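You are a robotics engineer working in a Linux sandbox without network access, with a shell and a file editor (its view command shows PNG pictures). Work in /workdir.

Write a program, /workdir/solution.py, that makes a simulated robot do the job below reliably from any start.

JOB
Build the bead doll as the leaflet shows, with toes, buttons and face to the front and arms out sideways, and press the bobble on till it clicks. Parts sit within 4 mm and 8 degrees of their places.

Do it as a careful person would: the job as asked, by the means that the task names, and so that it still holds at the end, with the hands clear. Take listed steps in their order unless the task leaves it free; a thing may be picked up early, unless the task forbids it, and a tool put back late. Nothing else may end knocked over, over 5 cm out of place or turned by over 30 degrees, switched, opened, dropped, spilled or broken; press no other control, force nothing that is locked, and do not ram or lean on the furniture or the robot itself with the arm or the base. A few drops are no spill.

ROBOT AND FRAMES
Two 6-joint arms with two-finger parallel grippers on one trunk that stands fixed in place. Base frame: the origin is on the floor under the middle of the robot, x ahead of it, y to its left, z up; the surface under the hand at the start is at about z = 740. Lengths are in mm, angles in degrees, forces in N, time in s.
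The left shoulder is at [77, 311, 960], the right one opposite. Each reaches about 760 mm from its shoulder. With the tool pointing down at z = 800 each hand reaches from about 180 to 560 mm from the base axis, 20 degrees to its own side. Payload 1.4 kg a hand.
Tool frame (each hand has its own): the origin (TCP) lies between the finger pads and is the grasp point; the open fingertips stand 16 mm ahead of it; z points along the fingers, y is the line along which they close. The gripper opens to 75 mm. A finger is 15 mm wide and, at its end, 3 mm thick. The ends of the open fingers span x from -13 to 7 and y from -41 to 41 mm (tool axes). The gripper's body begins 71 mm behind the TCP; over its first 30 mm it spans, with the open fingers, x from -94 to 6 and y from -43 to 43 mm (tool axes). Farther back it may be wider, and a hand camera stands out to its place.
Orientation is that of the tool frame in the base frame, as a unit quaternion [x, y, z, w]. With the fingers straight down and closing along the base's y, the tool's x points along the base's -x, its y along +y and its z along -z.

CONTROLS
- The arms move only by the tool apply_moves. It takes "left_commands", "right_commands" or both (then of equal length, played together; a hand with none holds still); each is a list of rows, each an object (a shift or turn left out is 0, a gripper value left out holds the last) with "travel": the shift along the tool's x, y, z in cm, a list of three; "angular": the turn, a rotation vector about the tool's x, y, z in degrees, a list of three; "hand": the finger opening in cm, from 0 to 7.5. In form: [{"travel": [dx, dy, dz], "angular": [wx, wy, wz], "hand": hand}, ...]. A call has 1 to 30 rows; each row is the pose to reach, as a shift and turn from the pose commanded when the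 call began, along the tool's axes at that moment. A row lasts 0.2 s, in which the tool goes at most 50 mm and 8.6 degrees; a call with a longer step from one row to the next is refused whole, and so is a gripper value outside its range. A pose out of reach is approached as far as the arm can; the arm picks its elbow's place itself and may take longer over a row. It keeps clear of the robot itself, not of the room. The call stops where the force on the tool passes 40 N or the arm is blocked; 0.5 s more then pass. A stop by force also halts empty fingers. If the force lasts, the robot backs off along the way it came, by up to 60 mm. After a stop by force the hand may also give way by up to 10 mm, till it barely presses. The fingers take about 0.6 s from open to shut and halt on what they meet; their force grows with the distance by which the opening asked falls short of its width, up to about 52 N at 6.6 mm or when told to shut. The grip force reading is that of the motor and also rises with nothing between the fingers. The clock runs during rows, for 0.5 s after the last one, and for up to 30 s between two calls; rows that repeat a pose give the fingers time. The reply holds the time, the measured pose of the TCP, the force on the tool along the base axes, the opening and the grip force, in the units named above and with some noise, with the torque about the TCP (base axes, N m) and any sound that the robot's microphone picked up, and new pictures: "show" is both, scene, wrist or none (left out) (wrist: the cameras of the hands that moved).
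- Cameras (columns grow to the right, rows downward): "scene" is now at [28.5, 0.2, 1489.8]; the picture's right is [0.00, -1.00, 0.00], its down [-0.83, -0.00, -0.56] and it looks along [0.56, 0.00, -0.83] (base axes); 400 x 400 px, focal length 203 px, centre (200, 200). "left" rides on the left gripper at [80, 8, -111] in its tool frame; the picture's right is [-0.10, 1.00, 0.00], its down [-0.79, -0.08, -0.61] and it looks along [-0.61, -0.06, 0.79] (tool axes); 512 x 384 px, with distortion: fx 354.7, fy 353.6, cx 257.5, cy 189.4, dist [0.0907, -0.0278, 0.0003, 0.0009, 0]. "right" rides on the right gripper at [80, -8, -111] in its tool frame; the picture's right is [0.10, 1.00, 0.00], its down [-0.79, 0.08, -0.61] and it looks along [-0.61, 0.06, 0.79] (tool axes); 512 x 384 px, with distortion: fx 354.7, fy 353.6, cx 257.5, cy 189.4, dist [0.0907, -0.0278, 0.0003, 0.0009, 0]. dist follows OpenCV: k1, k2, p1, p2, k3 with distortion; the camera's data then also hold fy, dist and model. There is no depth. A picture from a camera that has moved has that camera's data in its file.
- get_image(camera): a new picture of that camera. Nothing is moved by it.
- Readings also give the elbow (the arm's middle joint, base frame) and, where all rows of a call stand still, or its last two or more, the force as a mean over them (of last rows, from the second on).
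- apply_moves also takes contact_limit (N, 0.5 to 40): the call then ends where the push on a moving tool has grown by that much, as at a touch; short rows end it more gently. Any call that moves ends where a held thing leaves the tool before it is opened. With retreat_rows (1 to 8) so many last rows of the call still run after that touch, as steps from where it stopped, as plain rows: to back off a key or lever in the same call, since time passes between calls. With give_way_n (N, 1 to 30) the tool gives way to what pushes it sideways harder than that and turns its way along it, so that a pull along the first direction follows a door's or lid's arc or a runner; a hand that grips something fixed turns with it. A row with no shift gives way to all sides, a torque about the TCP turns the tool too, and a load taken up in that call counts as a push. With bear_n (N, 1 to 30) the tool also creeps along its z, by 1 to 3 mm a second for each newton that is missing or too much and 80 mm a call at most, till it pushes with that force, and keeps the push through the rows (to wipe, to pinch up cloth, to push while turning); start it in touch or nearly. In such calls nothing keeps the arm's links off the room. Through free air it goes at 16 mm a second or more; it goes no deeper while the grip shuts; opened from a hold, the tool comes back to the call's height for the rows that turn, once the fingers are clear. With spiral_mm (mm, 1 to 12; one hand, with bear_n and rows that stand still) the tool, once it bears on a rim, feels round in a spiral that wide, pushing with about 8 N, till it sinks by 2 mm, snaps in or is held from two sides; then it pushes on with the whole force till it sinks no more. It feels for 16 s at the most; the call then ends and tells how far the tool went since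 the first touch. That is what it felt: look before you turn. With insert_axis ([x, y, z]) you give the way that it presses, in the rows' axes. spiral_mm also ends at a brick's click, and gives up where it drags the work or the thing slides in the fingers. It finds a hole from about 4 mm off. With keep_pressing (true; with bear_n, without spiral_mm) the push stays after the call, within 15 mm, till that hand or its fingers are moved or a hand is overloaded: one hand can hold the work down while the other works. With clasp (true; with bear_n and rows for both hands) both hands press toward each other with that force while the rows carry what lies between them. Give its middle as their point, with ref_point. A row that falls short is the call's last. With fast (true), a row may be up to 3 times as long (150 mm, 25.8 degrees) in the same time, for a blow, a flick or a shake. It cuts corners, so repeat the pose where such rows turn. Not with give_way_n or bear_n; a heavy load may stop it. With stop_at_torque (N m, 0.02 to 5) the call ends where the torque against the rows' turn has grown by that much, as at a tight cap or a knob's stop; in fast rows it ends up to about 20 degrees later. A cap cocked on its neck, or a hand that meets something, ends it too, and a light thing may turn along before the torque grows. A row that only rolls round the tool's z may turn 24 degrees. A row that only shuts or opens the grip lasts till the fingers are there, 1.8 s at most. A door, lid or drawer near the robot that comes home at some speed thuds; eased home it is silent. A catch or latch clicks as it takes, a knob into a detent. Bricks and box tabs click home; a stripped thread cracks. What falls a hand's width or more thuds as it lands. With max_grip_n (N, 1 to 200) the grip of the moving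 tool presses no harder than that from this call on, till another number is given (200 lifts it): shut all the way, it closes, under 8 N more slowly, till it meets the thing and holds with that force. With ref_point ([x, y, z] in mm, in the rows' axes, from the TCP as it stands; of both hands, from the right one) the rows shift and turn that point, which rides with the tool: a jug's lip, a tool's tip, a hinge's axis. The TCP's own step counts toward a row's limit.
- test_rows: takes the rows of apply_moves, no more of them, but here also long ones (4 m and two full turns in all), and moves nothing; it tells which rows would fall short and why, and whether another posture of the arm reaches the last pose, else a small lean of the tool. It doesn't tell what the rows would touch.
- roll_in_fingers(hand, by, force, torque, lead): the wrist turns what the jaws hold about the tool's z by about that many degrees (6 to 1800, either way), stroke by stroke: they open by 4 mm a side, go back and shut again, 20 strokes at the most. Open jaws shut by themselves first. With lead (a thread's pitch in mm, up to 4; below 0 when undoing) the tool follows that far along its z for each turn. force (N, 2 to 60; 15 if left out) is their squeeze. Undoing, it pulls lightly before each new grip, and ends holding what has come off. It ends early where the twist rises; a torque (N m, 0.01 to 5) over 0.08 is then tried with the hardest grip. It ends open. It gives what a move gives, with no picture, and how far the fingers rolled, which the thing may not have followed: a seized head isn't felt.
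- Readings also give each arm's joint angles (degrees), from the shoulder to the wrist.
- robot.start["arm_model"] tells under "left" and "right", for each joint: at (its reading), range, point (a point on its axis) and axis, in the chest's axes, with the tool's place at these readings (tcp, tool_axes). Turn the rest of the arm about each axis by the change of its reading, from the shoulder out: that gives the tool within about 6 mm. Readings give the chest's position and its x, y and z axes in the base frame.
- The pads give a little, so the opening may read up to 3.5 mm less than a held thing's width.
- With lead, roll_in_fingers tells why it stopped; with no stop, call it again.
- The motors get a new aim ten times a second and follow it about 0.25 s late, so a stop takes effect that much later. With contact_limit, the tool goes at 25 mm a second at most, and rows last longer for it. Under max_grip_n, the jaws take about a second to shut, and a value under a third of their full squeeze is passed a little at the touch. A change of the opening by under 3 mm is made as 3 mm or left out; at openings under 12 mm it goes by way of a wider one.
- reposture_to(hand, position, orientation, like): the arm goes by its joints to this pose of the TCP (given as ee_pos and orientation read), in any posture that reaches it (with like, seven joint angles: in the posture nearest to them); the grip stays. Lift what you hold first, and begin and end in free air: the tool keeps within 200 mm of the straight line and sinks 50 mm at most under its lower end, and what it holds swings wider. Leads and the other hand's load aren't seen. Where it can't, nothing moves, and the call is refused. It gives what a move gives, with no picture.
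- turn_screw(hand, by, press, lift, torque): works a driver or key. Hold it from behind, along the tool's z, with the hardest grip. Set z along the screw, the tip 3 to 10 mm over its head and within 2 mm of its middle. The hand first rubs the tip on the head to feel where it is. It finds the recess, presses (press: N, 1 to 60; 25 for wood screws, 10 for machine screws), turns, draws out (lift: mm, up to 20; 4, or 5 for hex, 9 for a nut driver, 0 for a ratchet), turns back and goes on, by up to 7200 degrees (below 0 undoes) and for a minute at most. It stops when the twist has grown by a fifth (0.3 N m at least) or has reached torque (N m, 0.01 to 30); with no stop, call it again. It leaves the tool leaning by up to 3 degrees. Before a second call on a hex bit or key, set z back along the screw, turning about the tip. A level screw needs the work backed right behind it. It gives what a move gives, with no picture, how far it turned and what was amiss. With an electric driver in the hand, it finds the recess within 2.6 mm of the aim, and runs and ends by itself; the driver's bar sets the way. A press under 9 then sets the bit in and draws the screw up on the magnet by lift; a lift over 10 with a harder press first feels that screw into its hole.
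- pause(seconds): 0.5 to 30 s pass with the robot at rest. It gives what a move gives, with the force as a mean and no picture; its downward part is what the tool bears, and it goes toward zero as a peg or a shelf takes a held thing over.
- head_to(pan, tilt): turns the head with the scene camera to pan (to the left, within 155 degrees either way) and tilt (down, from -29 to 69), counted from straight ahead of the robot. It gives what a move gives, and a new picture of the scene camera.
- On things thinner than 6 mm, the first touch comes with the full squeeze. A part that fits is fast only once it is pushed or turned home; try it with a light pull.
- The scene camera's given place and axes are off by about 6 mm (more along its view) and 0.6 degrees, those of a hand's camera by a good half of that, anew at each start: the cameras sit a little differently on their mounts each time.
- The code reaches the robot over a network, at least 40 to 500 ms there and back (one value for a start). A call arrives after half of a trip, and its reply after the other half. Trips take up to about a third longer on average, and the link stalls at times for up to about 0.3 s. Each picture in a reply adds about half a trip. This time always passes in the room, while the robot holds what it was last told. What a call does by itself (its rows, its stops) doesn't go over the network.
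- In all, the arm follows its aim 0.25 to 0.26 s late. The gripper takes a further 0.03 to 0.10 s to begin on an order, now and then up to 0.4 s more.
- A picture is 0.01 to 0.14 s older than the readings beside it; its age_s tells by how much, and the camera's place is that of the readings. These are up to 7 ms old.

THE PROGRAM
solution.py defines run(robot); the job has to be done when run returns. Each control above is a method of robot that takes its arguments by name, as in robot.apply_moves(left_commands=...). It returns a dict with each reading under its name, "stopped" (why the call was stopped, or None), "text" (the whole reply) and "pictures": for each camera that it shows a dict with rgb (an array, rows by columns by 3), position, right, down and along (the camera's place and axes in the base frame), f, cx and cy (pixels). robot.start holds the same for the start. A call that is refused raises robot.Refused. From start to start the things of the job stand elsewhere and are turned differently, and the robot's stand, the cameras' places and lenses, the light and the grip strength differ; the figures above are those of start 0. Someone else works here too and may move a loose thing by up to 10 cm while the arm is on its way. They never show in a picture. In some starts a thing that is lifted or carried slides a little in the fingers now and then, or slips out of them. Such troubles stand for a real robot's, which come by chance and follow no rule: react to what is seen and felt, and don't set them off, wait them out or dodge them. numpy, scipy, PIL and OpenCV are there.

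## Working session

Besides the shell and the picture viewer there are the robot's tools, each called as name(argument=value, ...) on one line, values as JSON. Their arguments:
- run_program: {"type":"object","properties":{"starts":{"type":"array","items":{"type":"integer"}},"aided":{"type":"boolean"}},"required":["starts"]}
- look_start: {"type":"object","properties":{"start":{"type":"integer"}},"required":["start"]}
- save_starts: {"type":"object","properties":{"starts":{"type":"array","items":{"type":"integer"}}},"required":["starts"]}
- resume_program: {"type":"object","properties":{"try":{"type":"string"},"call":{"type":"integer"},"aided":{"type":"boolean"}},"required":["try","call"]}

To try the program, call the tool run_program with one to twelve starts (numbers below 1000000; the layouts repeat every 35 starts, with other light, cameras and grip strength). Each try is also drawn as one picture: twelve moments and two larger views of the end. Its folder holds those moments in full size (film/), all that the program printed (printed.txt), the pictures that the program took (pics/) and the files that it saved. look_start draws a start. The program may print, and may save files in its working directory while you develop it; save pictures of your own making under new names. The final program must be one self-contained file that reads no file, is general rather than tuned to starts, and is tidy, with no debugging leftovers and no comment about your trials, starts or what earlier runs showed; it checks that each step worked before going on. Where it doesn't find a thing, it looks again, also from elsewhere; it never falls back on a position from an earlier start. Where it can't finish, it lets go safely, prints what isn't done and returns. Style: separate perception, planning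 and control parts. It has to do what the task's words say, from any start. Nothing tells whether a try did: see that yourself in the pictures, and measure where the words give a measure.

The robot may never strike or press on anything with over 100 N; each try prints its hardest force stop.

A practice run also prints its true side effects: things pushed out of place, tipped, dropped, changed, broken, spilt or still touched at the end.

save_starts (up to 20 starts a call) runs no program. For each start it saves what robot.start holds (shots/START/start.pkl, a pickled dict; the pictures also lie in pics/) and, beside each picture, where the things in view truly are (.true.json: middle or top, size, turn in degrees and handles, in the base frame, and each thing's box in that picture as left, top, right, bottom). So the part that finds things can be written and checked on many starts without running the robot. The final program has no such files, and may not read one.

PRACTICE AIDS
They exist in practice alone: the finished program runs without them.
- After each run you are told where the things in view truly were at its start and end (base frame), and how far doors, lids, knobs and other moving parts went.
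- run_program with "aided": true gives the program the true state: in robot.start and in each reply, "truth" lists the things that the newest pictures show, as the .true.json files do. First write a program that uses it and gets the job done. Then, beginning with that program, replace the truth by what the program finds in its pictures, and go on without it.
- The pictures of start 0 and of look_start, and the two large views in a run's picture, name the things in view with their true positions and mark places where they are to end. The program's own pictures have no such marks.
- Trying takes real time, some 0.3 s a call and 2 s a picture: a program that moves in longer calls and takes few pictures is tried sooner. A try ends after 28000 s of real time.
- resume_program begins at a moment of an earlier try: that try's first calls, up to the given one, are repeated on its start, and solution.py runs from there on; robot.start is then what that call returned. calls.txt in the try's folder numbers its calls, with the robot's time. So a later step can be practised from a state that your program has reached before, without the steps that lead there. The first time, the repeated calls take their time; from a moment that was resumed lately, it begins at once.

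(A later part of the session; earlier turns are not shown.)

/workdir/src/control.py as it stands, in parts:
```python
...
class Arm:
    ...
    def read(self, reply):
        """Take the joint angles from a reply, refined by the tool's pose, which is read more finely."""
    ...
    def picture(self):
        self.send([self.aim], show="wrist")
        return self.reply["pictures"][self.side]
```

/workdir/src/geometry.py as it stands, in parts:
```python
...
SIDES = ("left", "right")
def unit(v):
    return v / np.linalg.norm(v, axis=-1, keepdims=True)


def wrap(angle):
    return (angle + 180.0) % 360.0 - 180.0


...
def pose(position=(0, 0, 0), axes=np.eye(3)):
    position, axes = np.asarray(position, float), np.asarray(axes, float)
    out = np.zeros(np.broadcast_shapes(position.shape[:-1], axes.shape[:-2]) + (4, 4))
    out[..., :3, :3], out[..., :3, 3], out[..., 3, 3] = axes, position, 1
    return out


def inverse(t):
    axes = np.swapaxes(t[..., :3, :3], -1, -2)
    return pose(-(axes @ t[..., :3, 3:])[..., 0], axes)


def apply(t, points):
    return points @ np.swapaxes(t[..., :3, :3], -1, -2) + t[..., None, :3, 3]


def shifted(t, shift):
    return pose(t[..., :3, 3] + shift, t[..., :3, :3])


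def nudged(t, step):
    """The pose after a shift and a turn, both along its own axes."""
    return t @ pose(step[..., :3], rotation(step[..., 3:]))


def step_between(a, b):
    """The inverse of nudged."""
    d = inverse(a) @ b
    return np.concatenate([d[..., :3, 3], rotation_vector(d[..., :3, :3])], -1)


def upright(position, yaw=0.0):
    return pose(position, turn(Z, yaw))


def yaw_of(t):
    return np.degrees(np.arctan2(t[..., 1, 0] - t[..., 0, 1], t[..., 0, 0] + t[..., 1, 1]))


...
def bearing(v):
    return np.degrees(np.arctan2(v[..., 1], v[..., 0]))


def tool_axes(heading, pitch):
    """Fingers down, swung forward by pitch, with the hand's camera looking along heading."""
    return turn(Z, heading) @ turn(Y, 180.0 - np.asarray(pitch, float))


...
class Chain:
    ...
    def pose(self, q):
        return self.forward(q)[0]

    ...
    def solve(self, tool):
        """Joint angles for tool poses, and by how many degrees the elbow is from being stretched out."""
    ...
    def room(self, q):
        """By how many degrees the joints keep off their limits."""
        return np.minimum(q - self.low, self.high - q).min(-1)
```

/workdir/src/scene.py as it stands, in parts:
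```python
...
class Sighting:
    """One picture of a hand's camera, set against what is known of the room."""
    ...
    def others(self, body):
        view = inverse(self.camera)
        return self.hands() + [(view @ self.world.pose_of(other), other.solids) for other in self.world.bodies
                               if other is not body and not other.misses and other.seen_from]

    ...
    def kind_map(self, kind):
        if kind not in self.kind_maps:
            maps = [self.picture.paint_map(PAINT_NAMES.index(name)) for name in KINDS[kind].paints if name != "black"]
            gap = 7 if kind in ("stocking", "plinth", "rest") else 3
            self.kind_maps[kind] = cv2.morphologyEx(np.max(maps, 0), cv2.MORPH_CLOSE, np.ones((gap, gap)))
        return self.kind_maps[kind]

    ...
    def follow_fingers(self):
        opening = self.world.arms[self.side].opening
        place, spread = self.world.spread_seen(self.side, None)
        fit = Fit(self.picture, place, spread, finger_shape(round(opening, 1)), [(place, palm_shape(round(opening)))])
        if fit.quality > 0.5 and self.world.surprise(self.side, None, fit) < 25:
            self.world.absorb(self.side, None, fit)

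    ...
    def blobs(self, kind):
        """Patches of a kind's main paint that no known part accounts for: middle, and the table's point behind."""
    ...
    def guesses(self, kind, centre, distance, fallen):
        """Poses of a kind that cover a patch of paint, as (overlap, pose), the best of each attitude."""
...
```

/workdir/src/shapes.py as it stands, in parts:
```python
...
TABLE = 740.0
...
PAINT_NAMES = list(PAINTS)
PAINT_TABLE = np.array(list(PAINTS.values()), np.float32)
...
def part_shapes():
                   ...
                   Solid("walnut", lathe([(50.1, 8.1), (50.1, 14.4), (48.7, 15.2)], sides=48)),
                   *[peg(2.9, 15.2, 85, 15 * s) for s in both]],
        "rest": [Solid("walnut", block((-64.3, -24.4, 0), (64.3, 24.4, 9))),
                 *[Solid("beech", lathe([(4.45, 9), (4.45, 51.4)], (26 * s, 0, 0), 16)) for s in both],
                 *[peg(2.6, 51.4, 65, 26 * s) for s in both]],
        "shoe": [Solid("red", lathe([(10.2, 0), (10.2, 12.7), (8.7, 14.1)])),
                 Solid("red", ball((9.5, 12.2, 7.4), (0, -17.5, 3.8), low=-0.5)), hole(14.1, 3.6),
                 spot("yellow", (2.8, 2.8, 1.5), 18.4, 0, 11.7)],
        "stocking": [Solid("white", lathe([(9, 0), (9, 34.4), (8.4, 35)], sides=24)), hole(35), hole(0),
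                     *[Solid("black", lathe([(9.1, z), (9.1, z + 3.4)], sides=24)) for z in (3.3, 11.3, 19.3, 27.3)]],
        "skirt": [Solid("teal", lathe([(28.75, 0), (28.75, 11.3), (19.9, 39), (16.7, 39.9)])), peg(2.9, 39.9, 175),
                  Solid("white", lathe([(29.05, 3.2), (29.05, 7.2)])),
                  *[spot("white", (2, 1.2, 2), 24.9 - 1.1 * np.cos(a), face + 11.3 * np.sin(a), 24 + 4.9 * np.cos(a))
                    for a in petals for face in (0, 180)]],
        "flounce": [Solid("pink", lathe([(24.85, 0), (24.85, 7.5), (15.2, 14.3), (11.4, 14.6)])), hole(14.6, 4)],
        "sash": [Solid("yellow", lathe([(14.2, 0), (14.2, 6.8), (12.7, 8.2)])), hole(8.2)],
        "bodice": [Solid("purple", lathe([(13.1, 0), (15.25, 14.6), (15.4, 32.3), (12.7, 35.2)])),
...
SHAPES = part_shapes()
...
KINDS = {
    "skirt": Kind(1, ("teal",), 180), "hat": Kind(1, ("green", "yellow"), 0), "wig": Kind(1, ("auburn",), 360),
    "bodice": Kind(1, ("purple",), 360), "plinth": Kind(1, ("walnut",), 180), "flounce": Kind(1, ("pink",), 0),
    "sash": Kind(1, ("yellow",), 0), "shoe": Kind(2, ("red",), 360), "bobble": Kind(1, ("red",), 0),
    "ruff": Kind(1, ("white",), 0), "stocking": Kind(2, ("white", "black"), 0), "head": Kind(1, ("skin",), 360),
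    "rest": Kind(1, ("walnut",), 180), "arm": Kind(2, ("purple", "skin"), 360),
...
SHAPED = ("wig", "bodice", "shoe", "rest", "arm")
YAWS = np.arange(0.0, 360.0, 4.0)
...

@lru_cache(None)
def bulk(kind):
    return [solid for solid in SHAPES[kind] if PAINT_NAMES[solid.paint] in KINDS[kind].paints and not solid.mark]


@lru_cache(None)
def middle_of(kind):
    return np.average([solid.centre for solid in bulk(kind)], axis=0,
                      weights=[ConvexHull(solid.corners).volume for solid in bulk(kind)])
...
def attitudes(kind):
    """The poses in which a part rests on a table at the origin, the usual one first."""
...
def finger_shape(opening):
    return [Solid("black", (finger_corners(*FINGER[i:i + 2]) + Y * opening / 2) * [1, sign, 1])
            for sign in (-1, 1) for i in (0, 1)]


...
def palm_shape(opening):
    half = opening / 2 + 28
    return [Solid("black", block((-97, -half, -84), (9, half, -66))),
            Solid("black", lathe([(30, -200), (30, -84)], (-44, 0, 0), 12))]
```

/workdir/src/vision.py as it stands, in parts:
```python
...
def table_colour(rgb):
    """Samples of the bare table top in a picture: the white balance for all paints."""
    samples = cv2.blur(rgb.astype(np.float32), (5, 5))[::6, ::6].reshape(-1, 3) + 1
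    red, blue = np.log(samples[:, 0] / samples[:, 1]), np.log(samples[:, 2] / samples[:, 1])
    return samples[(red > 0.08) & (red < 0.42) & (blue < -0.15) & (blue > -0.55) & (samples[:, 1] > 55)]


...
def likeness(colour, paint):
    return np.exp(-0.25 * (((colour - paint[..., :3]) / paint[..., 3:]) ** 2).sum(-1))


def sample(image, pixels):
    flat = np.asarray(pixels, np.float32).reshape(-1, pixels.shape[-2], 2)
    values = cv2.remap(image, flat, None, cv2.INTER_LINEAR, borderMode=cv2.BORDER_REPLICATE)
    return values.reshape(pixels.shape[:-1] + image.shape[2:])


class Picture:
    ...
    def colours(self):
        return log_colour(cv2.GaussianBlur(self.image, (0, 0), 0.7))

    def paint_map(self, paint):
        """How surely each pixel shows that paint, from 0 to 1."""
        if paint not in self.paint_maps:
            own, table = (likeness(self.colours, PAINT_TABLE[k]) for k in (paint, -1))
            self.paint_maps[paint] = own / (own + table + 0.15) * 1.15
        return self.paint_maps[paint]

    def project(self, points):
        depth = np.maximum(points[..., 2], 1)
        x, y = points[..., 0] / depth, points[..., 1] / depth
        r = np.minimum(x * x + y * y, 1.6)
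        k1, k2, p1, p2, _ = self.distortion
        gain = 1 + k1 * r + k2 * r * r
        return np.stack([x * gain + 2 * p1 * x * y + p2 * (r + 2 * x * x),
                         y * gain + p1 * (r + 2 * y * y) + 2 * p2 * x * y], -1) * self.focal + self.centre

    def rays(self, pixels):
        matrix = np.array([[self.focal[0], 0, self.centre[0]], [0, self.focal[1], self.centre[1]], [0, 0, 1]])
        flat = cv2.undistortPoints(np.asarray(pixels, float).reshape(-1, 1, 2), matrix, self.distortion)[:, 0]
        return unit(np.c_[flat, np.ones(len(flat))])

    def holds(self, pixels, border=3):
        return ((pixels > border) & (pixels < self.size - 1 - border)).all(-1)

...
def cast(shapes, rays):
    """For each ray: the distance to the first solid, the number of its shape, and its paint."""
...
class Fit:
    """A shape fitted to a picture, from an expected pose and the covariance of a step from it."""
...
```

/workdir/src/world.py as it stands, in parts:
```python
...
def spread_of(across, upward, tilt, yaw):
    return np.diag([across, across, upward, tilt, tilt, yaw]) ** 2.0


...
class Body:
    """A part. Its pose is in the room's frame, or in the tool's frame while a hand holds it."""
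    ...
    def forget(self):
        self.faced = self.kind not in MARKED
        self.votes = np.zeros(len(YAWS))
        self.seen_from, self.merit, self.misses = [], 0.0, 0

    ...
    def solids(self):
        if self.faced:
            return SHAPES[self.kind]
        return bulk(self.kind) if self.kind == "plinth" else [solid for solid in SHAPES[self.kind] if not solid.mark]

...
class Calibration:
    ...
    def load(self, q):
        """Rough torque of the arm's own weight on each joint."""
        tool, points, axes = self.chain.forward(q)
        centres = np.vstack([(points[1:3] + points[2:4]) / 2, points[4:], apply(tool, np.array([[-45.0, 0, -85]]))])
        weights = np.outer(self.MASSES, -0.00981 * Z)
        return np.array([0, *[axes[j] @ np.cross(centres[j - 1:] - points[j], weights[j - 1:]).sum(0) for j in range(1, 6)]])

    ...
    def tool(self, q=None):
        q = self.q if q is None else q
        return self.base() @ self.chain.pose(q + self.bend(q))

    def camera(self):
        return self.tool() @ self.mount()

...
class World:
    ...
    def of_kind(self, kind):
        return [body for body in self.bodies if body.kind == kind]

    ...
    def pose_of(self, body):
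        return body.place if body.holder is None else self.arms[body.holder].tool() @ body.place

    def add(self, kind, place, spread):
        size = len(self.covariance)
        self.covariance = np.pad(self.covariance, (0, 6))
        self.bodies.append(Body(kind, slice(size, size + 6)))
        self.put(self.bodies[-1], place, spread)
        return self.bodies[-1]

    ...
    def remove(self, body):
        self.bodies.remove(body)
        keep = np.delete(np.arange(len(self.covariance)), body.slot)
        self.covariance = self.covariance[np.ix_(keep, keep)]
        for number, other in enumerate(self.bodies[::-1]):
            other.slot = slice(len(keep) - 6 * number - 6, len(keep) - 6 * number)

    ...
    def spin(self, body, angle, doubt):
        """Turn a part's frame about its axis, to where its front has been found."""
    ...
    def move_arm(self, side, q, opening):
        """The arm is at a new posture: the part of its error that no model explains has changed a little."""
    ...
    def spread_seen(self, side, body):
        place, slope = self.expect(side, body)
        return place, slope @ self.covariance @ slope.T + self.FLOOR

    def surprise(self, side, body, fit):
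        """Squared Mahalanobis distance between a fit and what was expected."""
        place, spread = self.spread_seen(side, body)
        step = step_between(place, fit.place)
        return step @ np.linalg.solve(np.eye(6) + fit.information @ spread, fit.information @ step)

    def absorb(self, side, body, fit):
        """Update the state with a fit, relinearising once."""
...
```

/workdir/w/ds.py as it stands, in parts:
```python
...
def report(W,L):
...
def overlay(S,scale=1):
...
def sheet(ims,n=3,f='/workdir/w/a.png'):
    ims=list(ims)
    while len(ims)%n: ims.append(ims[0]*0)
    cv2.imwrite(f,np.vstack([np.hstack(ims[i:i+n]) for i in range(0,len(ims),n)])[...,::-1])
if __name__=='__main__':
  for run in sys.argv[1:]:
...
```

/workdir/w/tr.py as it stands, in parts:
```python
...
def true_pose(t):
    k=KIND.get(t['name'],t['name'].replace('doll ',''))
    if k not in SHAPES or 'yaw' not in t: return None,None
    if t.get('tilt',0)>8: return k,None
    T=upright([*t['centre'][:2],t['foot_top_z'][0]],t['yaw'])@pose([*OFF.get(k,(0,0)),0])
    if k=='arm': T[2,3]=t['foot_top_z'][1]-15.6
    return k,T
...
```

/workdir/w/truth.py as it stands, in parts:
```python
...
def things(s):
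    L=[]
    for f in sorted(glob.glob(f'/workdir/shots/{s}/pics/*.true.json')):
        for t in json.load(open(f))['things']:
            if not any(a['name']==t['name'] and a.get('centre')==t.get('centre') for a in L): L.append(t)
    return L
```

View /workdir/w/a.png

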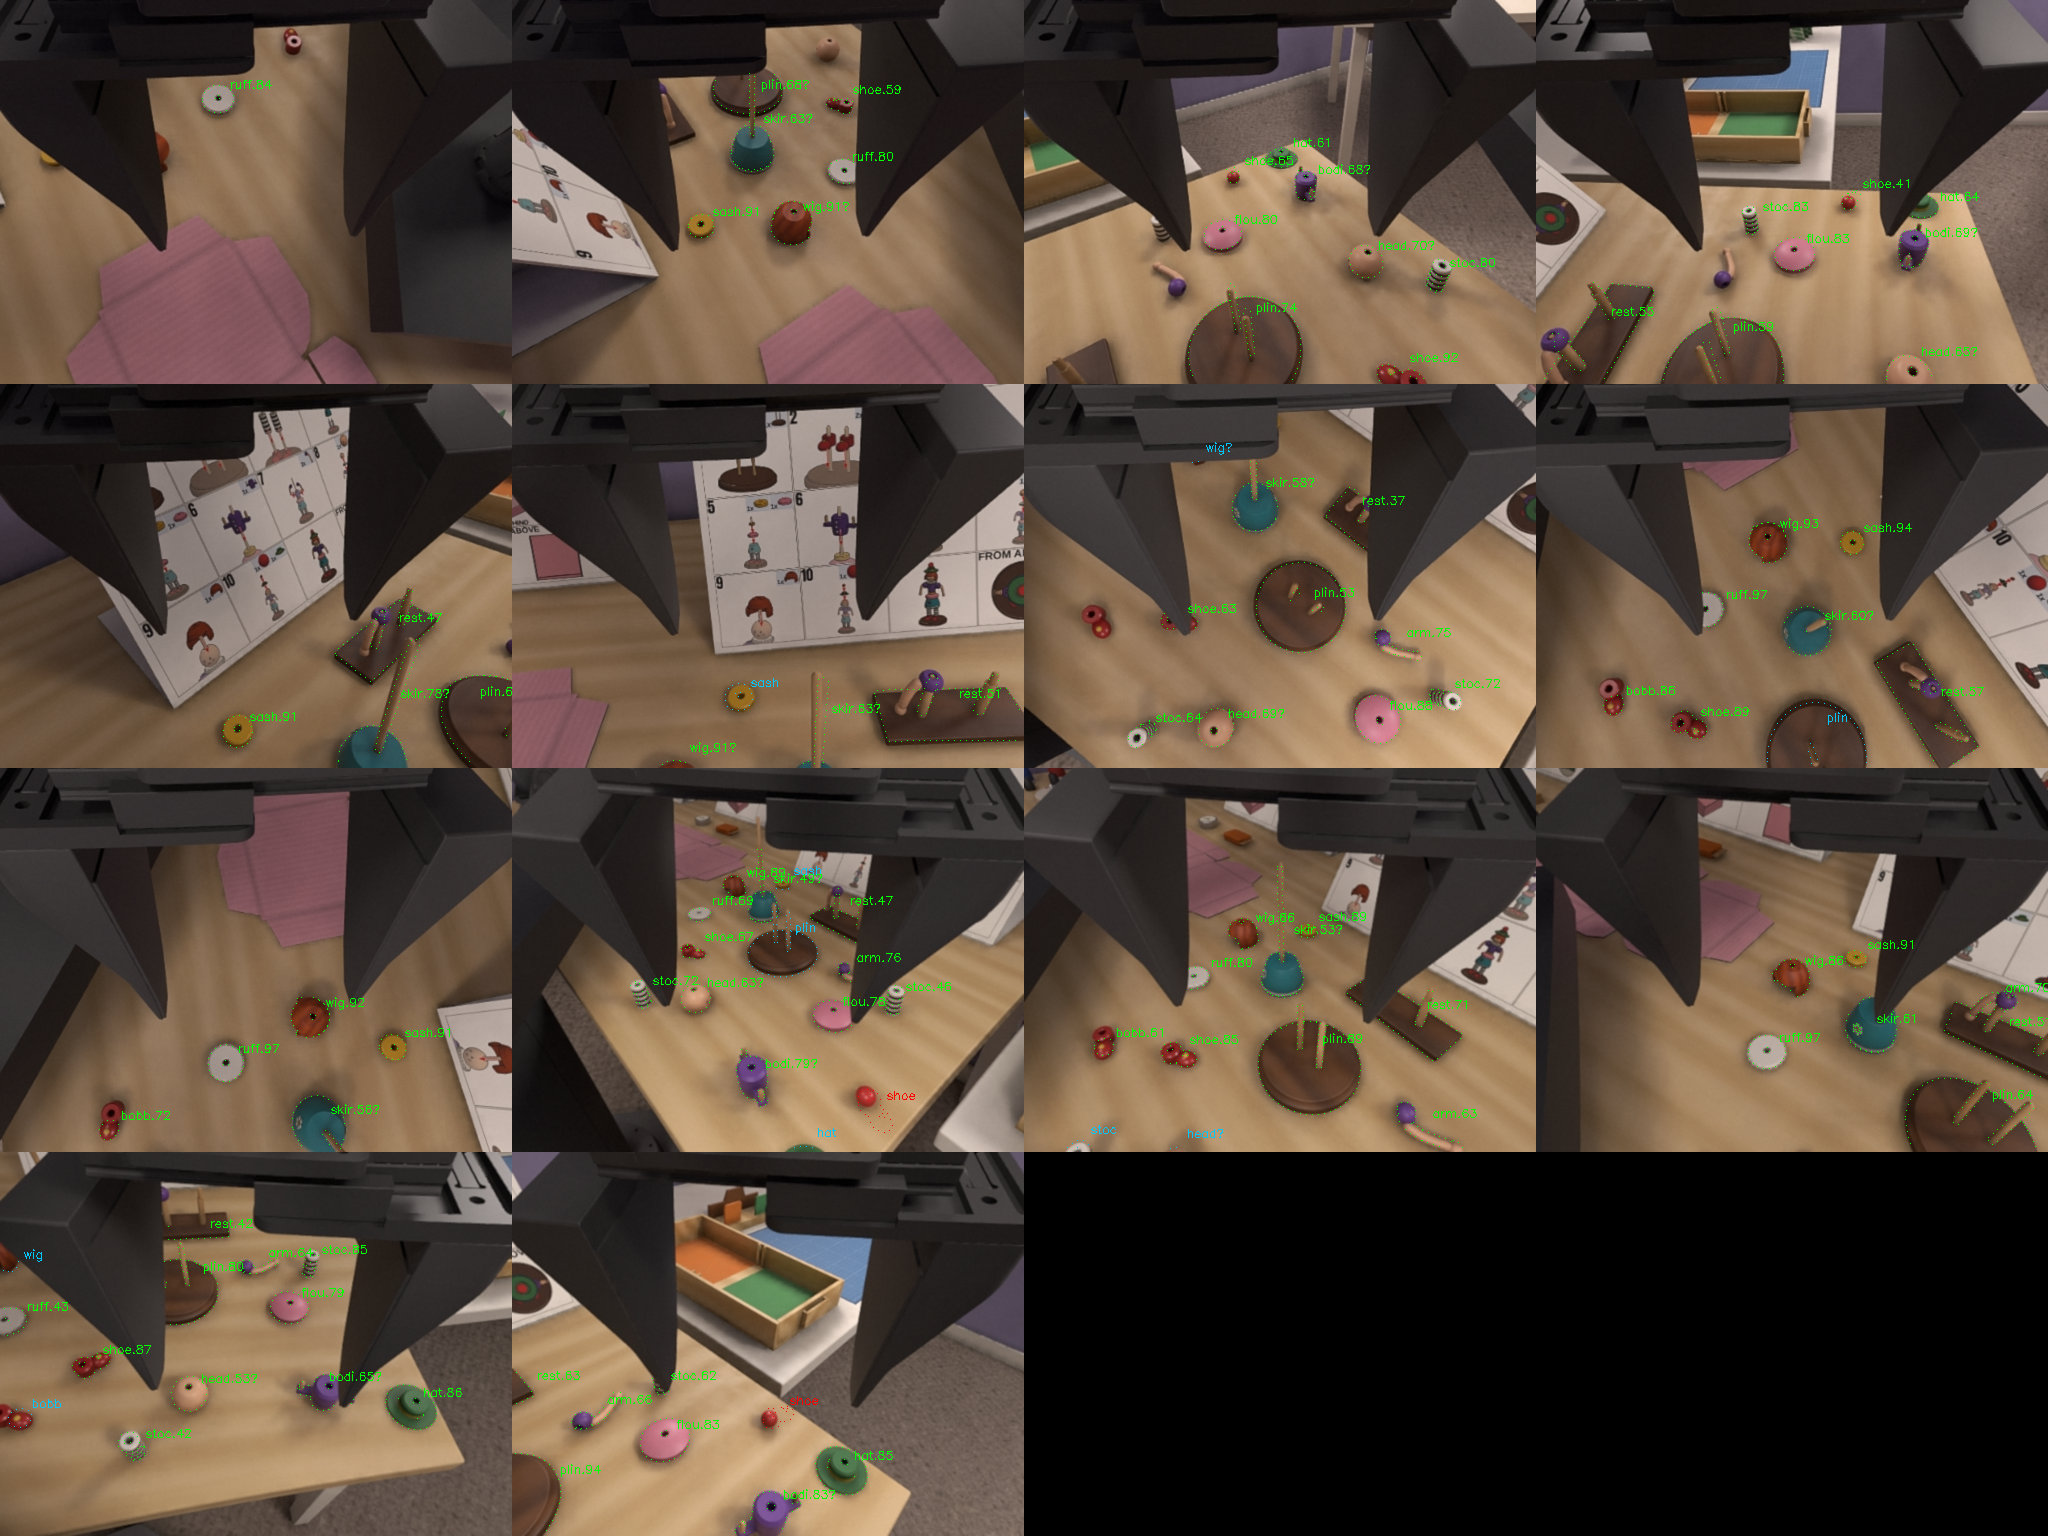

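```bash
cd /workdir; cat > w/cand.py <<'E'
import sys; sys.path.insert(0,'/workdir/w')
from ds import *
run=sys.argv[1]; st,log,L=load(run)
white={s:np.median(np.vstack([table_colour(l[3]['rgb']) for l in log if l[0]==s][:10]),0) for s in SIDES}
ims=[]
for i in map(int,sys.argv[3:]):
    s,q,w,p,_=log[i]; W=World(st)
    for o in SIDES: W.move_arm(o,W.arms[o].chain.solve(pose([230,470*(1 if o=='left' else -1),1030],tool_axes(20*(1 if o=='left' else -1),10)))[0],75)
    W.move_arm(s,q,w); S=Sighting(W,s,Picture(p,white[s])); S.follow_fingers()
    for k in sys.argv[2].split(','):
        for c,d in S.blobs(k):
            for ov,n,pl in S.guesses(k,c,d,False):
                axes=np.kron(np.eye(2),pl[:3,:3]); f=Fit(S.picture,inverse(S.camera)@pl,axes.T@spread_of(4,5,3,8)@axes,Body(k,None).solids,S.others(None))
                if ov>.3: print(i,k,(np.array([511,383])-c).round(),round(d),n,f'ov {ov:.2f} q {f.quality:.2f} n {f.count}')
    ks=sys.argv[2].split(','); m=np.stack([S.kind_map(k) for k in (ks*3)[:3]],-1)
    ims+=[p['rgb'][::-1,::-1],(m.clip(0,1)*255).astype(np.uint8)[::-1,::-1]]
sheet(ims,4)
E
python w/cand.py 012_start9 shoe,bobble,arm 2 5 7 9
```

```text
2 shoe [374. 376.] 369 0 ov 0.78 q 0.92 n 33
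2 shoe [209. 177.] 578 0 ov 0.54 q 0.44 n 21
2 bobble [374. 376.] 369 0 ov 0.69 q 0.75 n 15
2 bobble [209. 177.] 578 0 ov 0.74 q 0.96 n 12
2 arm [152. 287.] 432 0 ov 0.47 q 0.49 n 34
2 arm [152. 287.] 432 1 ov 0.44 q 0.52 n 45
2 arm [152. 287.] 432 2 ov 0.51 q 0.64 n 46
2 arm [152. 287.] 432 3 ov 0.50 q 0.70 n 46
2 arm [152. 287.] 432 4 ov 0.44 q 0.60 n 41
5 shoe [247. 221.] 483 0 ov 0.53 q 0.32 n 35
5 bobble [247. 221.] 483 0 ov 0.53 q 0.44 n 14
5 arm [419. 297.] 435 0 ov 0.33 q 0.41 n 60
5 arm [419. 202.] 562 0 ov 0.33 q 0.34 n 32
5 arm [419. 202.] 562 1 ov 0.31 q 0.31 n 35
5 arm [419. 202.] 562 2 ov 0.31 q 0.41 n 35
5 arm [419. 202.] 562 3 ov 0.31 q 0.31 n 32
5 arm [419. 202.] 562 4 ov 0.31 q 0.46 n 31
7 shoe [152. 341.] 443 0 ov 0.77 q 0.89 n 47
7 shoe [ 78. 314.] 459 0 ov 0.69 q 0.79 n 47
7 shoe [234. 156.] 435 0 ov 0.41 q 0.28 n 40
7 bobble [ 78. 314.] 459 0 ov 0.64 q 0.86 n 20
7 bobble [500. 198.] 538 0 ov 0.70 q 0.99 n 14
9 shoe [353. 328.] 400 0 ov 0.52 q 0.38 n 43
9 shoe [180. 184.] 557 0 ov 0.74 q 0.72 n 33
9 bobble [353. 328.] 400 0 ov 0.82 q 0.96 n 20
9 bobble [180. 184.] 557 0 ov 0.66 q 0.87 n 12
9 arm [332. 200.] 542 1 ov 0.46 q 0.48 n 27
9 arm [332. 200.] 542 2 ov 0.54 q 0.47 n 28
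9 arm [332. 200.] 542 3 ov 0.50 q 0.45 n 25
9 arm [332. 200.] 542 4 ov 0.50 q 0.41 n 30
```

View /workdir/w/a.png

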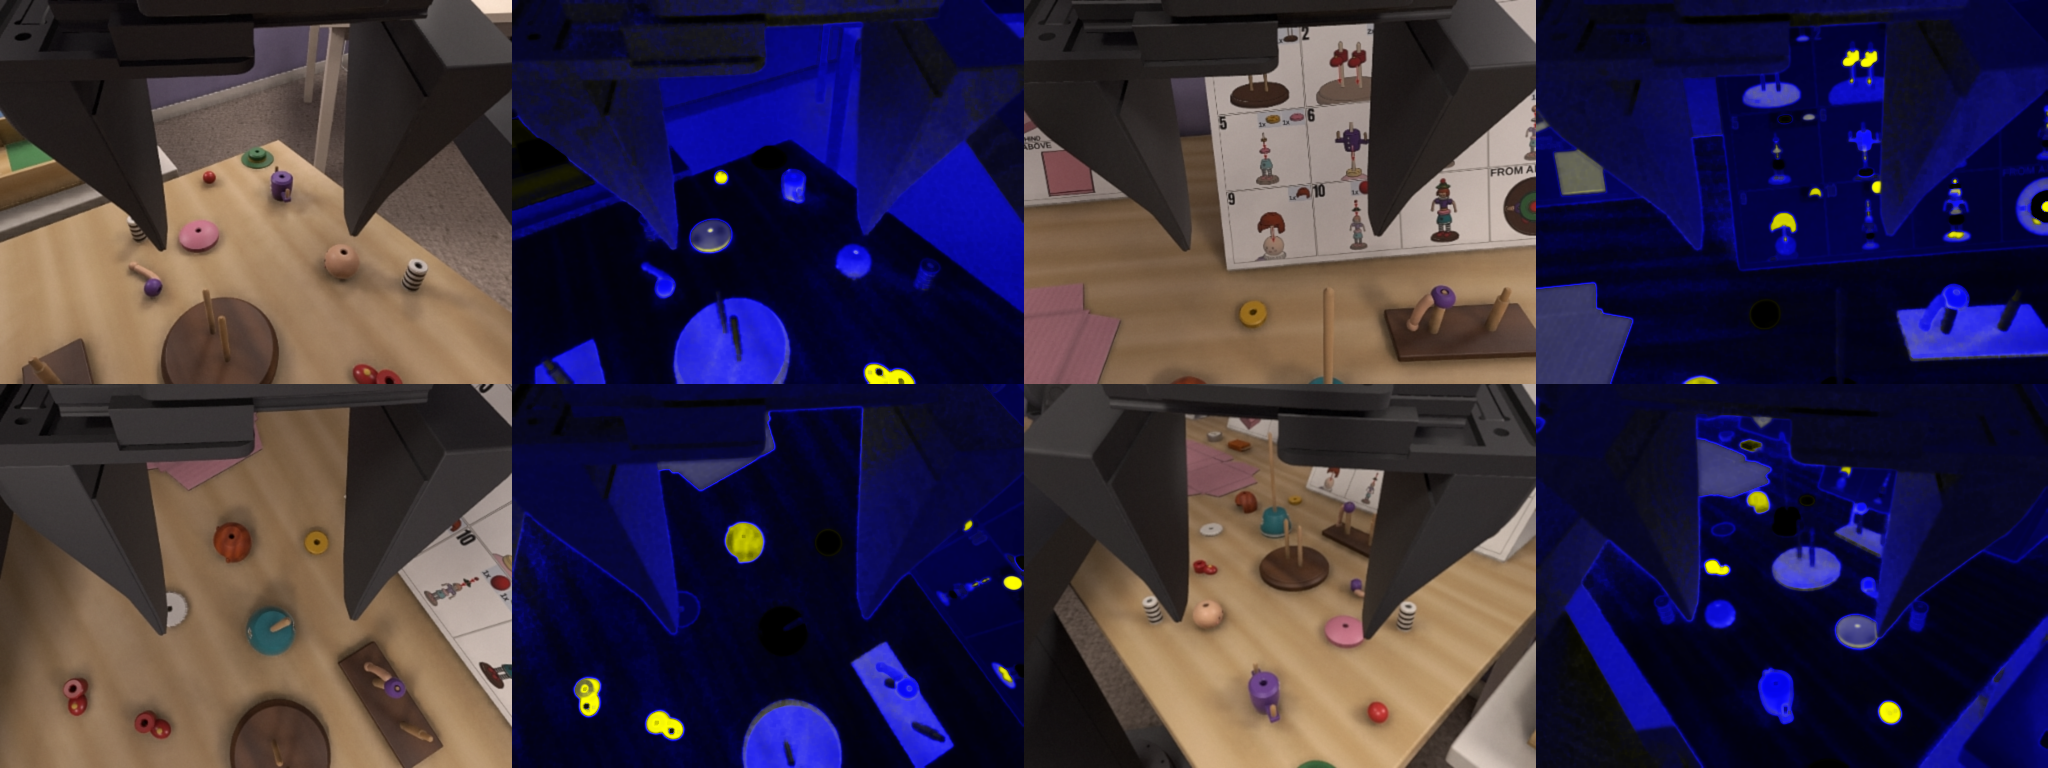

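```bash
cd /workdir; cat > src/scene.py <<'E'
from world import *
# ---- begin
# ======================================================================================
# Perception, part 3: finding the parts, following them, and telling which way they face
# ======================================================================================
def silhouette(picture, place, solids, corner, size):
    mask = np.zeros(size[::-1], np.uint8)
    for solid in solids:
        seen = apply(place, solid.corners)
        seen = seen[seen[:, 2] > 8]
        if len(seen) > 2:
            pixels = np.clip(picture.project(seen) - corner, -2000, 2000)
            cv2.fillConvexPoly(mask, cv2.convexHull(np.int32(pixels * 8)), 1, shift=3)
    return mask


def window(image, corner, size):
    return cv2.warpAffine(image.astype(np.float32), np.c_[np.eye(2), -corner], (size, size))


def in_own_axes(place, spread):
    axes = np.kron(np.eye(2), place[:3, :3])
    return axes.T @ spread @ axes


def resting_spread(kind, fallen, across):
    """How far a part may be from one of its attitudes. An arm hangs loosely on its post."""
    if fallen:
        return spread_of(across, 6, 14, 12)
    return spread_of(across, *((0.8, 2.5) if kind == "arm" else (0.15, 0.15)), 10 * (kind in SHAPED))


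class Sighting:
    """One picture of a hand's camera, set against what is known of the room."""

    def __init__(self, world, side, picture, stance):
        self.world, self.side, self.picture, self.stance = world, side, picture, stance
        self.fits, self.kind_maps = {}, {}

    def enter(self):
        """Put the arms of the filter where they were when the picture was taken."""
        for side, (q, opening) in self.stance.items():
            self.world.move_arm(side, q, opening)
        self.aim()

    def aim(self):
        self.camera = self.world.arms[self.side].camera()
        self.view = inverse(self.camera)
        self.hands = [(self.view @ arm.tool(), finger_shape(round(arm.opening, 1)) + palm_shape(round(arm.opening)))
                      for arm in self.world.arms.values()]

    def others(self, body=None):
        return self.hands + [(self.view @ self.world.pose_of(other), other.solids) for other in self.world.bodies
                             if other is not body and not other.misses]

    @cached_property
    def open_view(self):
        """The pixels that no hand hides."""
        hidden = sum(silhouette(self.picture, place, solids, 0, self.picture.size) for place, solids in self.hands)
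        return cv2.dilate(hidden, np.ones((5, 5), np.uint8)) == 0

    def kind_map(self, kind):
        """How surely each pixel shows the bulk of that kind. An arm is mostly seen against its walnut rest."""
        if kind not in self.kind_maps:
            maps = [self.picture.paint_map(PAINT_NAMES.index(name), "walnut" if kind == "arm" else "table")
                    for name in KINDS[kind].paints if name != "black"]
            gap = 7 if kind in ("stocking", "plinth", "rest") else 3
            self.kind_maps[kind] = cv2.morphologyEx(np.max(maps, 0), cv2.MORPH_CLOSE, np.ones((gap, gap)))
        return self.kind_maps[kind]

    def shows(self, kind, place):
        middle = apply(place, middle_of(kind)[None])[0]
        return middle[2] > 30 and self.picture.holds(self.picture.project(middle), -60 * 350 / middle[2])

    def filled(self, kind, place, others):
        """The share of a part that is in plain view, and the shares of that which show its paints and bare table."""
        mask = silhouette(self.picture, place, bulk(kind), -100, self.picture.size + 200)
        pixels = np.argwhere(mask[100:-100, 100:-100])[:, ::-1]
        if len(pixels) < 30:
            return 0.0, 0.0, 0.0
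        share, pixels = len(pixels) / mask.sum(), pixels[::len(pixels) // 150 + 1]
        free = cast([(place, bulk(kind)), *others], self.picture.rays(pixels))[1] <= 0
        if free.sum() < 8:
            return 0.0, 0.0, 0.0
        columns, rows = pixels[free].T
        bare = likeness(self.picture.colours[rows, columns], PAINT_TABLE[-1]) > 0.3
        return share * free.mean(), self.kind_map(kind)[rows, columns].mean(), bare.mean()

    def fit(self, kind, solids, place, spread, others):
        """The fit of a part, if the picture bears it out."""
        fit = Fit(self.picture, place, spread, solids, others)
        if fit.count >= 10 and fit.quality > 0.35 and self.filled(kind, fit.place, others)[1] > 0.38:
            return fit

    def follow_fingers(self):
        opening = self.world.arms[self.side].opening
        place, spread = self.world.spread_seen(self.side, None)
        fit = Fit(self.picture, place, spread, finger_shape(round(opening, 1)), [(place, palm_shape(round(opening)))])
        if fit.quality > 0.5 and self.world.surprise(self.side, None, fit) < 25:
            self.world.absorb(self.side, None, fit)
            self.aim()

    def follow(self, body, hint=None):
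        """Correct the filter by a part's place in the picture, or note that the part is not where it should be."""
        place, spread = self.world.spread_seen(self.side, body)
        if hint is not None:
            place, spread = self.view @ hint, in_own_axes(hint, spread_of(2, 2, 2, 4))
        if not self.shows(body.kind, place):
            return
        others = self.others(body)
        fit = self.fit(body.kind, body.solids, place, spread, others)
        if fit and self.world.surprise(self.side, body, fit) < 30:
            self.world.absorb(self.side, body, fit)
            self.aim()
            self.fits[body], body.misses = fit, 0
            body.seen_from.append(self.camera[:3, 3])
        else:
            share, painted, bare = self.filled(body.kind, place, others)
            body.misses += share > 0.6 and (bare > 0.3 or painted < 0.25 or (place[2, 3] < 260 and share > 0.9))

    def take_in(self):
        self.enter()
        self.fits = {}
        self.follow_fingers()
        for body in sorted(self.world.bodies, key=lambda body: (body.misses, list(KINDS).index(body.kind))):
            self.follow(body)

    def face(self, body):
        """Gather votes on where a part's front is, and turn its frame there once they agree."""
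        places = self.fits[body].place @ upright((0, 0, 0), YAWS)
        body.votes += self.outline_votes(body, places) if body.kind == "wig" else self.mark_votes(body, places)

    def mark_votes(self, body, places):
        """For each pose: how well the marks that would be in view stand out from what surrounds them."""
        marks = [solid for solid in SHAPES[body.kind] if solid.mark]
        centres = np.array([solid.centre for solid in marks] or [(x, 0, z) for x in (-15, 15) for z in (19, 25, 31, 37)])
        paints = [solid.paint for solid in marks] or PAINT_NAMES.index("beech")
        seen, normals = apply(places, centres), unit(centres * [1, 1, 0]) @ np.swapaxes(places[:, :3, :3], 1, 2)
        pixels, distance = self.picture.project(seen), np.linalg.norm(seen, axis=-1)
        facing = np.clip(-(normals * unit(seen)).sum(-1) * 2.5 - 0.4, 0, 1) if marks else 1
        clear = cast(self.others(body), unit(seen).reshape(-1, 3))[0].reshape(distance.shape) > distance
        clear &= self.picture.holds(pixels, 8)
        size = 2.0 * self.picture.focal[0] / distance.mean()
        inner, outer = (cv2.GaussianBlur(self.picture.colours, (0, 0), size * k) for k in (0.35, 1.6))
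        towards = PAINT_TABLE[paints, :3] - PAINT_TABLE[bulk(body.kind)[0].paint, :3]
        stress = np.array([3.0, 2.0, 0.6])
        contrast = (sample(inner - outer, pixels) * stress ** 2 * towards).sum(-1) / ((stress * towards) ** 2).sum(-1)
        return (facing * clear * np.clip(contrast * 12 - 0.6, -0.6, 1)).sum(1) * min(1.0, size / 2.5)

    def outline_votes(self, body, places):
        """For each pose: how well the silhouette covers the part's paint."""
        middle = apply(places[0], middle_of(body.kind)[None])[0]
        half = int(40 * self.picture.focal[0] / middle[2])
        corner = np.int32(self.picture.project(middle)) - half
        gain = window(self.open_view * (self.kind_map(body.kind) - 0.5), corner, 2 * half)
        masks = [silhouette(self.picture, place, bulk(body.kind), corner, (2 * half,) * 2) for place in places]
        return (np.array(masks) * gain).sum((1, 2)) * 4 / half

    def unexplained(self):
        mask = np.zeros(self.picture.size[::-1], np.uint8)
        for body in self.fits:
            if body in self.world.bodies:
                mask |= silhouette(self.picture, self.fits[body].place, bulk(body.kind), 0, self.picture.size)
        return self.open_view & (cv2.dilate(mask, np.ones((3, 3), np.uint8)) == 0)

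    def patches(self, kind, free):
        """Patches of a kind's main paint that are about its size: their middles and their depths."""
        main = PAINT_NAMES.index(KINDS[kind].paints[0])
        mask = free & ((self.kind_map(kind) if kind == "stocking" else self.picture.paint_map(main)) > 0.5)
        mask = cv2.morphologyEx(np.uint8(mask), cv2.MORPH_OPEN, np.ones((3, 3)))
        _, _, stats, centres = cv2.connectedComponentsWithStats(mask)
        sizes = np.sort(np.ptp(np.vstack([solid.corners for solid in bulk(kind) if solid.paint == main]), axis=0))
        for area, centre in zip(stats[1:, cv2.CC_STAT_AREA], centres[1:]):
            ray = self.picture.rays(centre)[0]
            distance = (TABLE + 20 - self.camera[2, 3]) / min(self.camera[2, :3] @ ray, -1e-3)
            x, y, _ = apply(self.camera, distance * ray[None])[0]
            area *= (distance / self.picture.focal[0]) ** 2 * ray[2] ** 3
            if distance < 640 and 120 < x < 800 and -420 < y < 560:
                if 0.2 * sizes[0] * sizes[1] < area < 2.6 * sizes[1] * sizes[2]:
                    yield centre, distance * ray[2]

    def laid(self, attitude, point, pixel):
        """The pose on the table in which that point of a part is seen at that pixel."""
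        ray = self.camera[:3, :3] @ self.picture.rays(pixel)[0]
        anchor = apply(attitude, point[None])[0] - self.camera[:3, 3]
        return shifted(attitude, ray * anchor[2] / min(ray[2], -0.05) - anchor)

    def guesses(self, kind, tumbled):
        """Poses in which a part would cover a patch of its paint, as (overlap, fallen, pose)."""
        unexplained = self.unexplained()
        reach = max(np.linalg.norm(solid.corners - middle_of(kind), axis=1).max() for solid in bulk(kind))
        point = bulk(kind)[0].centre if kind == "arm" else middle_of(kind)
        for centre, depth in self.patches(kind, unexplained):
            half = int((1.8 if kind == "arm" else 1.3) * reach * self.picture.focal[0] / depth) + 4
            slack, corner = half // (8 if kind == "arm" else 2), np.int32(centre) - half
            free = window(unexplained, corner - slack, 2 * (half + slack))
            paint = window(self.kind_map(kind), corner - slack, 2 * (half + slack)) * free
            for number, attitude in enumerate(attitudes(kind)[:None if tumbled else 1]):
                yaws = np.arange(0, 360 if number else KINDS[kind].period, 15.0) if number or kind in SHAPED else [0.0]
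                best = (0,)
                for turned in upright(TABLE * Z, yaws) @ attitude:
                    place = self.view @ self.laid(turned, point, centre)
                    mask = np.float32(silhouette(self.picture, place, bulk(kind), corner, (2 * half,) * 2))
                    _, score, _, at = cv2.minMaxLoc(cv2.matchTemplate(paint - 0.4 * free, mask, cv2.TM_CCORR))
                    if score > best[0]:
                        best = (score, turned, mask, *at)
                if best[0]:
                    _, turned, mask, column, row = best
                    mask = np.pad(mask, ((row, 2 * slack - row), (column, 2 * slack - column)))
                    around = cv2.dilate(mask, np.ones((half // 3 | 1,) * 2)) - mask
                    overlap = (mask * paint).sum() / ((mask * free).sum() + (around * paint).sum())
                    if overlap > 0.36 and (mask * free).sum() > 0.55 * mask.sum():
                        yield overlap, number > 0, self.laid(turned, point, centre + [column - slack, row - slack])


class Find:
    """A guess at a part, tried against several pictures, the first being the one it came from."""

    SHAKE = np.diag([1.3, 1.3, 1.3, 0.4, 0.4, 0.4]) ** 2

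    def __init__(self, kind, fallen, place, sightings):
        self.kind, self.fallen, self.place, self.score, self.views = kind, fallen, place, 0.0, 0
        spread, solids = in_own_axes(place, resting_spread(kind, fallen, 4)), plain(kind)
        for sighting in sightings:
            expected = sighting.view @ self.place
            if not sighting.shows(kind, expected):
                continue
            others = sighting.others()
            fit = sighting.fit(kind, solids, expected, spread + self.SHAKE, others)
            if fit:
                information = np.linalg.solve(np.eye(6) + fit.information @ self.SHAKE, fit.information)
                gain = spread @ np.linalg.solve(np.eye(6) + information @ spread, information)
                self.place, spread = nudged(self.place, gain @ step_between(expected, fit.place)), spread - gain @ spread
                self.score += fit.count * (fit.quality - 0.35) * (0.85 if fallen else 1)
                self.views += 1
            elif sighting.filled(kind, expected, others)[0] > 0.6:
                self.score -= 10
            if self.score <= 0:
                return

    @property
    def middle(self):
        return apply(self.place, middle_of(self.kind)[None])[0]


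class Scene:
    """Everything that the hands' cameras have seen."""

    LANDMARKS = ("skirt", "hat", "wig", "bodice", "plinth", "flounce", "sash", "ruff")

    def __init__(self, start):
        self.world = World(start)
        self.table_samples = {side: [] for side in SIDES}

    def learn_light(self, side, data):
        self.table_samples[side].append(table_colour(data["rgb"]))

    def sighting(self, side, data, stance):
        white = np.median(np.vstack(self.table_samples[side]), axis=0)
        return Sighting(self.world, side, Picture(data, white), stance)

    def search(self, wanted, sightings, tumbled=("arm",)):
        """The best finds, so many of each kind at most, no two at one place."""
        guesses = [(overlap, kind, fallen, place, sighting) for sighting in sightings for kind in wanted
                   for overlap, fallen, place in sighting.guesses(kind, kind in tumbled)]
        finds = []
        for _, kind, fallen, place, source in sorted(guesses, key=lambda guess: -guess[0]):
            middle = apply(place, middle_of(kind)[None])[0]
            tried = [find for find in finds if find.kind == kind and np.linalg.norm(find.middle - middle) < 12]
            if sum(find.score > 0 for find in tried) < (8 if fallen else 3 if kind in SHAPED else 2):
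                others = sorted(sightings, key=lambda s: (s is not source) * np.linalg.norm(s.camera[:3, 3] - middle))
                finds.append(Find(kind, fallen, place, others))
        chosen = []
        for find in sorted(finds, key=lambda find: (find.views < 2, -find.score)):
            if (find.score > 6 and sum(other.kind == find.kind for other in chosen) < wanted[find.kind]
                    and all(not self.clash(find, other) for other in chosen)):
                chosen.append(find)
        return chosen

    @staticmethod
    def clash(a, b):
        """Whether two finds claim the same room. An arm may lie on other things."""
        if (a.kind == "arm") != (b.kind == "arm") and "bodice" not in (a.kind, b.kind):
            return False
        return np.linalg.norm(a.middle - b.middle) < (60 if {a.kind, b.kind} & {"plinth", "rest"} else 24)

    def calibrate(self, sightings):
        """Learn the arms' errors from the parts that are easiest to tell, picture by picture."""
        for sighting in sightings:
            sighting.take_in()
            wanted = {kind: 1 for kind in self.LANDMARKS if not any(body.kind == kind for body in sighting.fits)}
            for find in self.search(wanted, [sighting]):
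                for body in self.world.of_kind(find.kind):
                    sighting.follow(body, find.place)
                if find.score > 10 and not any(body.kind == find.kind for body in sighting.fits):
                    body = self.world.add(find.kind, find.place, resting_spread(find.kind, False, 30))
                    sighting.follow(body, find.place)
        for body in self.world.bodies[::-1]:
            self.world.remove(body)
        self.world.covariance *= 4

    def take_stock(self, sightings):
        """Find the parts that are missing, from pictures between which nothing has moved."""
        for sighting in sightings:
            sighting.enter()
        wanted = {kind: KINDS[kind].count - sum(not body.misses for body in self.world.of_kind(kind)) for kind in KINDS}
        for find in self.search({kind: count for kind, count in wanted.items() if count}, sightings):
            self.world.add(find.kind, find.place, resting_spread(find.kind, find.fallen, 3))
        for sighting in sightings:
            self.take_in(sighting)

    def take_in(self, sighting):
        sighting.take_in()
        for body in sighting.fits:
            if not body.faced:
                sighting.face(body)
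                self.count_votes(body)
        return sighting

    def count_votes(self, body):
        votes = np.where(YAWS % 180 == 0, body.votes, -np.inf) if body.kind == "bodice" else body.votes
        best, period = votes.argmax(), KINDS[body.kind].period
        rivals = np.abs((YAWS - YAWS[best] + period / 2) % period - period / 2) > 22
        if votes[best] > votes[rivals].max() + 3 and (votes[best] > 3 or body.kind in ("bodice", "wig")):
            self.world.spin(body, YAWS[best], 2.0 if body.kind == "bodice" else 5.0)
            body.faced = True
E
python - <<'E'
s=open('src/shapes.py').read()
s=s.replace('''@lru_cache(None)
def middle_of''','''@lru_cache(None)
def plain(kind):
    """What can be fitted of a part while it is not known which way it faces."""
    return bulk(kind) if kind in ("plinth", "skirt") else [solid for solid in SHAPES[kind] if not solid.mark]


@lru_cache(None)
def middle_of''')
open('src/shapes.py','w').write(s)
s=open('src/world.py').read()
s=s.replace('''        if self.faced:
            return SHAPES[self.kind]
        return bulk(self.kind) if self.kind == "plinth" else [solid for solid in SHAPES[self.kind] if not solid.mark]''','''        return SHAPES[self.kind] if self.faced else plain(self.kind)''').replace("self.seen_from, self.merit, self.misses = [], 0.0, 0","self.seen_from, self.misses = [], 0")
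open('src/world.py','w').write(s)
s=open('src/vision.py').read()
a=s.index('    def paint_map'); b=s.index('    def project')
s=s[:a]+'''    def paint_map(self, paint, rival="table"):
        """How surely each pixel shows that paint rather than the table or a rival, from 0 to 1."""
        if (paint, rival) not in self.paint_maps:
            own, other = (likeness(self.colours, PAINT_TABLE[k]) for k in (paint, PAINT_NAMES.index(rival)))
            self.paint_maps[paint, rival] = np.float32(1.15 * own / (own + 0.15 + (self.bare + 1.5 * other) / (1 + 1.5 * (rival == "table"))))
        return self.paint_maps[paint, rival]

    @cached_property
    def bare(self):
        return likeness(self.colours, PAINT_TABLE[-1])

'''+s[b:]
open('src/vision.py','w').write(s)
s=open('w/ds.py').read()
a=s.index("if __name__")
s=s[:a]+'''def survey(run):
    st,log,L=load(run); C=Scene(st); W=C.world
    for l in log: C.learn_light(l[0],l[3])
    park={o:(W.arms[o].chain.solve(pose([230,470*(1 if o=='left' else -1),1030],tool_axes(20*(1 if o=='left' else -1),10)))[0],75) for o in SIDES}
    return C,[C.sighting(s,p,{**park,s:(q,w)}) for s,q,w,p,_ in log],L
if __name__=='__main__':
  for run in sys.argv[1:]:
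    C,SS,L=survey(run); t0=time.time(); C.calibrate(SS); t1=time.time(); C.take_stock(SS); ims=[]
    print(run,f't{t1-t0:.0f}+{time.time()-t1:.0f}',report(C.world,L))
    if len(sys.argv)==2:
        for S in SS: S.enter(); ims.append(overlay(S))
        sheet(ims,4)
'''
open('w/ds.py','w').write(s)
E
(python w/ds.py 012_start1 012_start2 & python w/ds.py 012_start9 012_start33; wait)
```

```text
012_start1 t3+13 ['skirt:e2.2 y-20 t0 n9 unfaced', 'flounce:e5.6 y0 t0 n2', 'MISSING arm', 'head:e1.4 y77 t0 n9 unfaced']
012_start2 t3+14 ['skirt:e0.7 y-76 t0 n7 unfaced', 'bodice:e0.9 y180 t0 n5 unfaced']
012_start9 t4+13 ['skirt:e0.9 y78 t0 n8 unfaced', 'bodice:e1.3 y0 t0 n5 unfaced', 'arm:lying tilt 94/95 n7', 'head:e0.4 y-73 t0 n5 unfaced']
012_start33 t4+13 ['skirt:e2.4 y-2 t0 n3 unfaced', 'arm:lying tilt 50/89 n7', 'head:e0.2 y-56 t0 n7 unfaced', 'sash:e2.0 y0 t0 n2']
```

```bash
cd /workdir; cat > w/votes.py <<'E'
import sys; sys.path.insert(0,'/workdir/w')
from ds import *
Scene.count_votes=lambda s,b:None
rows=[]
for run in sys.argv[1:]:
    C,SS,L=survey(run); C.calibrate(SS); C.take_stock(SS); W=C.world
    for k in ('skirt','head','bodice','wig','plinth'):
        b=W.of_kind(k)[0]; T=[true_pose(t)[1] for t in L if true_pose(t)[0]==k][0]; d=wrap(yaw_of(T)-yaw_of(b.place)); i=int(round(d/4))%90
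        per=KINDS[k].period; riv=np.abs((YAWS-d+per/2)%per-per/2)>22
        if k=='bodice': riv=(np.abs(wrap(YAWS-d))>170)&(YAWS%180==0)
        print(run,k,f'true {b.votes[i]:.1f} rival {b.votes[riv].max():.1f} best err {(YAWS[b.votes.argmax()]-d+per/2)%per-per/2:.0f}')
        if k in('head','bodice'):
            r=[]
            for S in SS:
                if b in S.fits and len(r)<8:
                    pl=S.fits[b].place; c=S.picture.project(apply(pl,middle_of(k)[None])[0]); h=int(28*355/pl[2,3]); im=cv2.resize(cv2.getRectSubPix(S.picture.rgb,(2*h,2*h),tuple(map(float,c)))[::-1,::-1],(130,130),interpolation=cv2.INTER_CUBIC)
                    cv2.putText(im,f'{wrap(bearing(S.camera[:3,3]-T[:3,3])-yaw_of(T)+90):.0f}',(3,12),0,.4,(255,255,255)); r.append(im)
            rows+=r+[r[0]*0]*(8-len(r))
sheet(rows,8,f'/workdir/w/{"a" if "1" in sys.argv[1][-1] else "b"}.png')
E
(python w/votes.py 012_start1 012_start2 > /tmp/a & python w/votes.py 012_start9 012_start33; wait; cat /tmp/a); python -c "
import cv2,numpy as np
cv2.imwrite('w/a.png',np.vstack([cv2.imread('w/a.png'),cv2.imread('w/b.png')]))"
```

```text
012_start9 skirt true 1.7 rival -1.8 best err 2
012_start9 head true 0.5 rival -0.3 best err 3
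012_start9 bodice true -0.0 rival -0.9 best err -84
012_start9 wig true 354.2 rival 337.7 best err -0
012_start9 plinth true 28.6 rival -3.2 best err 0
012_start33 skirt true 0.7 rival -0.4 best err 2
012_start33 head true 2.1 rival 0.4 best err 0
012_start33 bodice true 1.6 rival -1.7 best err 0
012_start33 wig true 428.4 rival 417.7 best err -0
012_start33 plinth true 29.3 rival -8.6 best err 2
012_start1 skirt true 1.9 rival -2.7 best err -4
012_start1 head true 2.6 rival -0.2 best err 1
012_start1 bodice true 3.5 rival -1.3 best err 0
012_start1 wig true 524.1 rival 503.3 best err 0
012_start1 plinth true 32.8 rival -4.5 best err 1
012_start2 skirt true 1.0 rival -1.3 best err -0
012_start2 head true 5.2 rival 2.3 best err 3
012_start2 bodice true 1.7 rival -1.2 best err -0
012_start2 wig true 262.2 rival 246.1 best err 1
012_start2 plinth true 32.7 rival -5.4 best err -0
```

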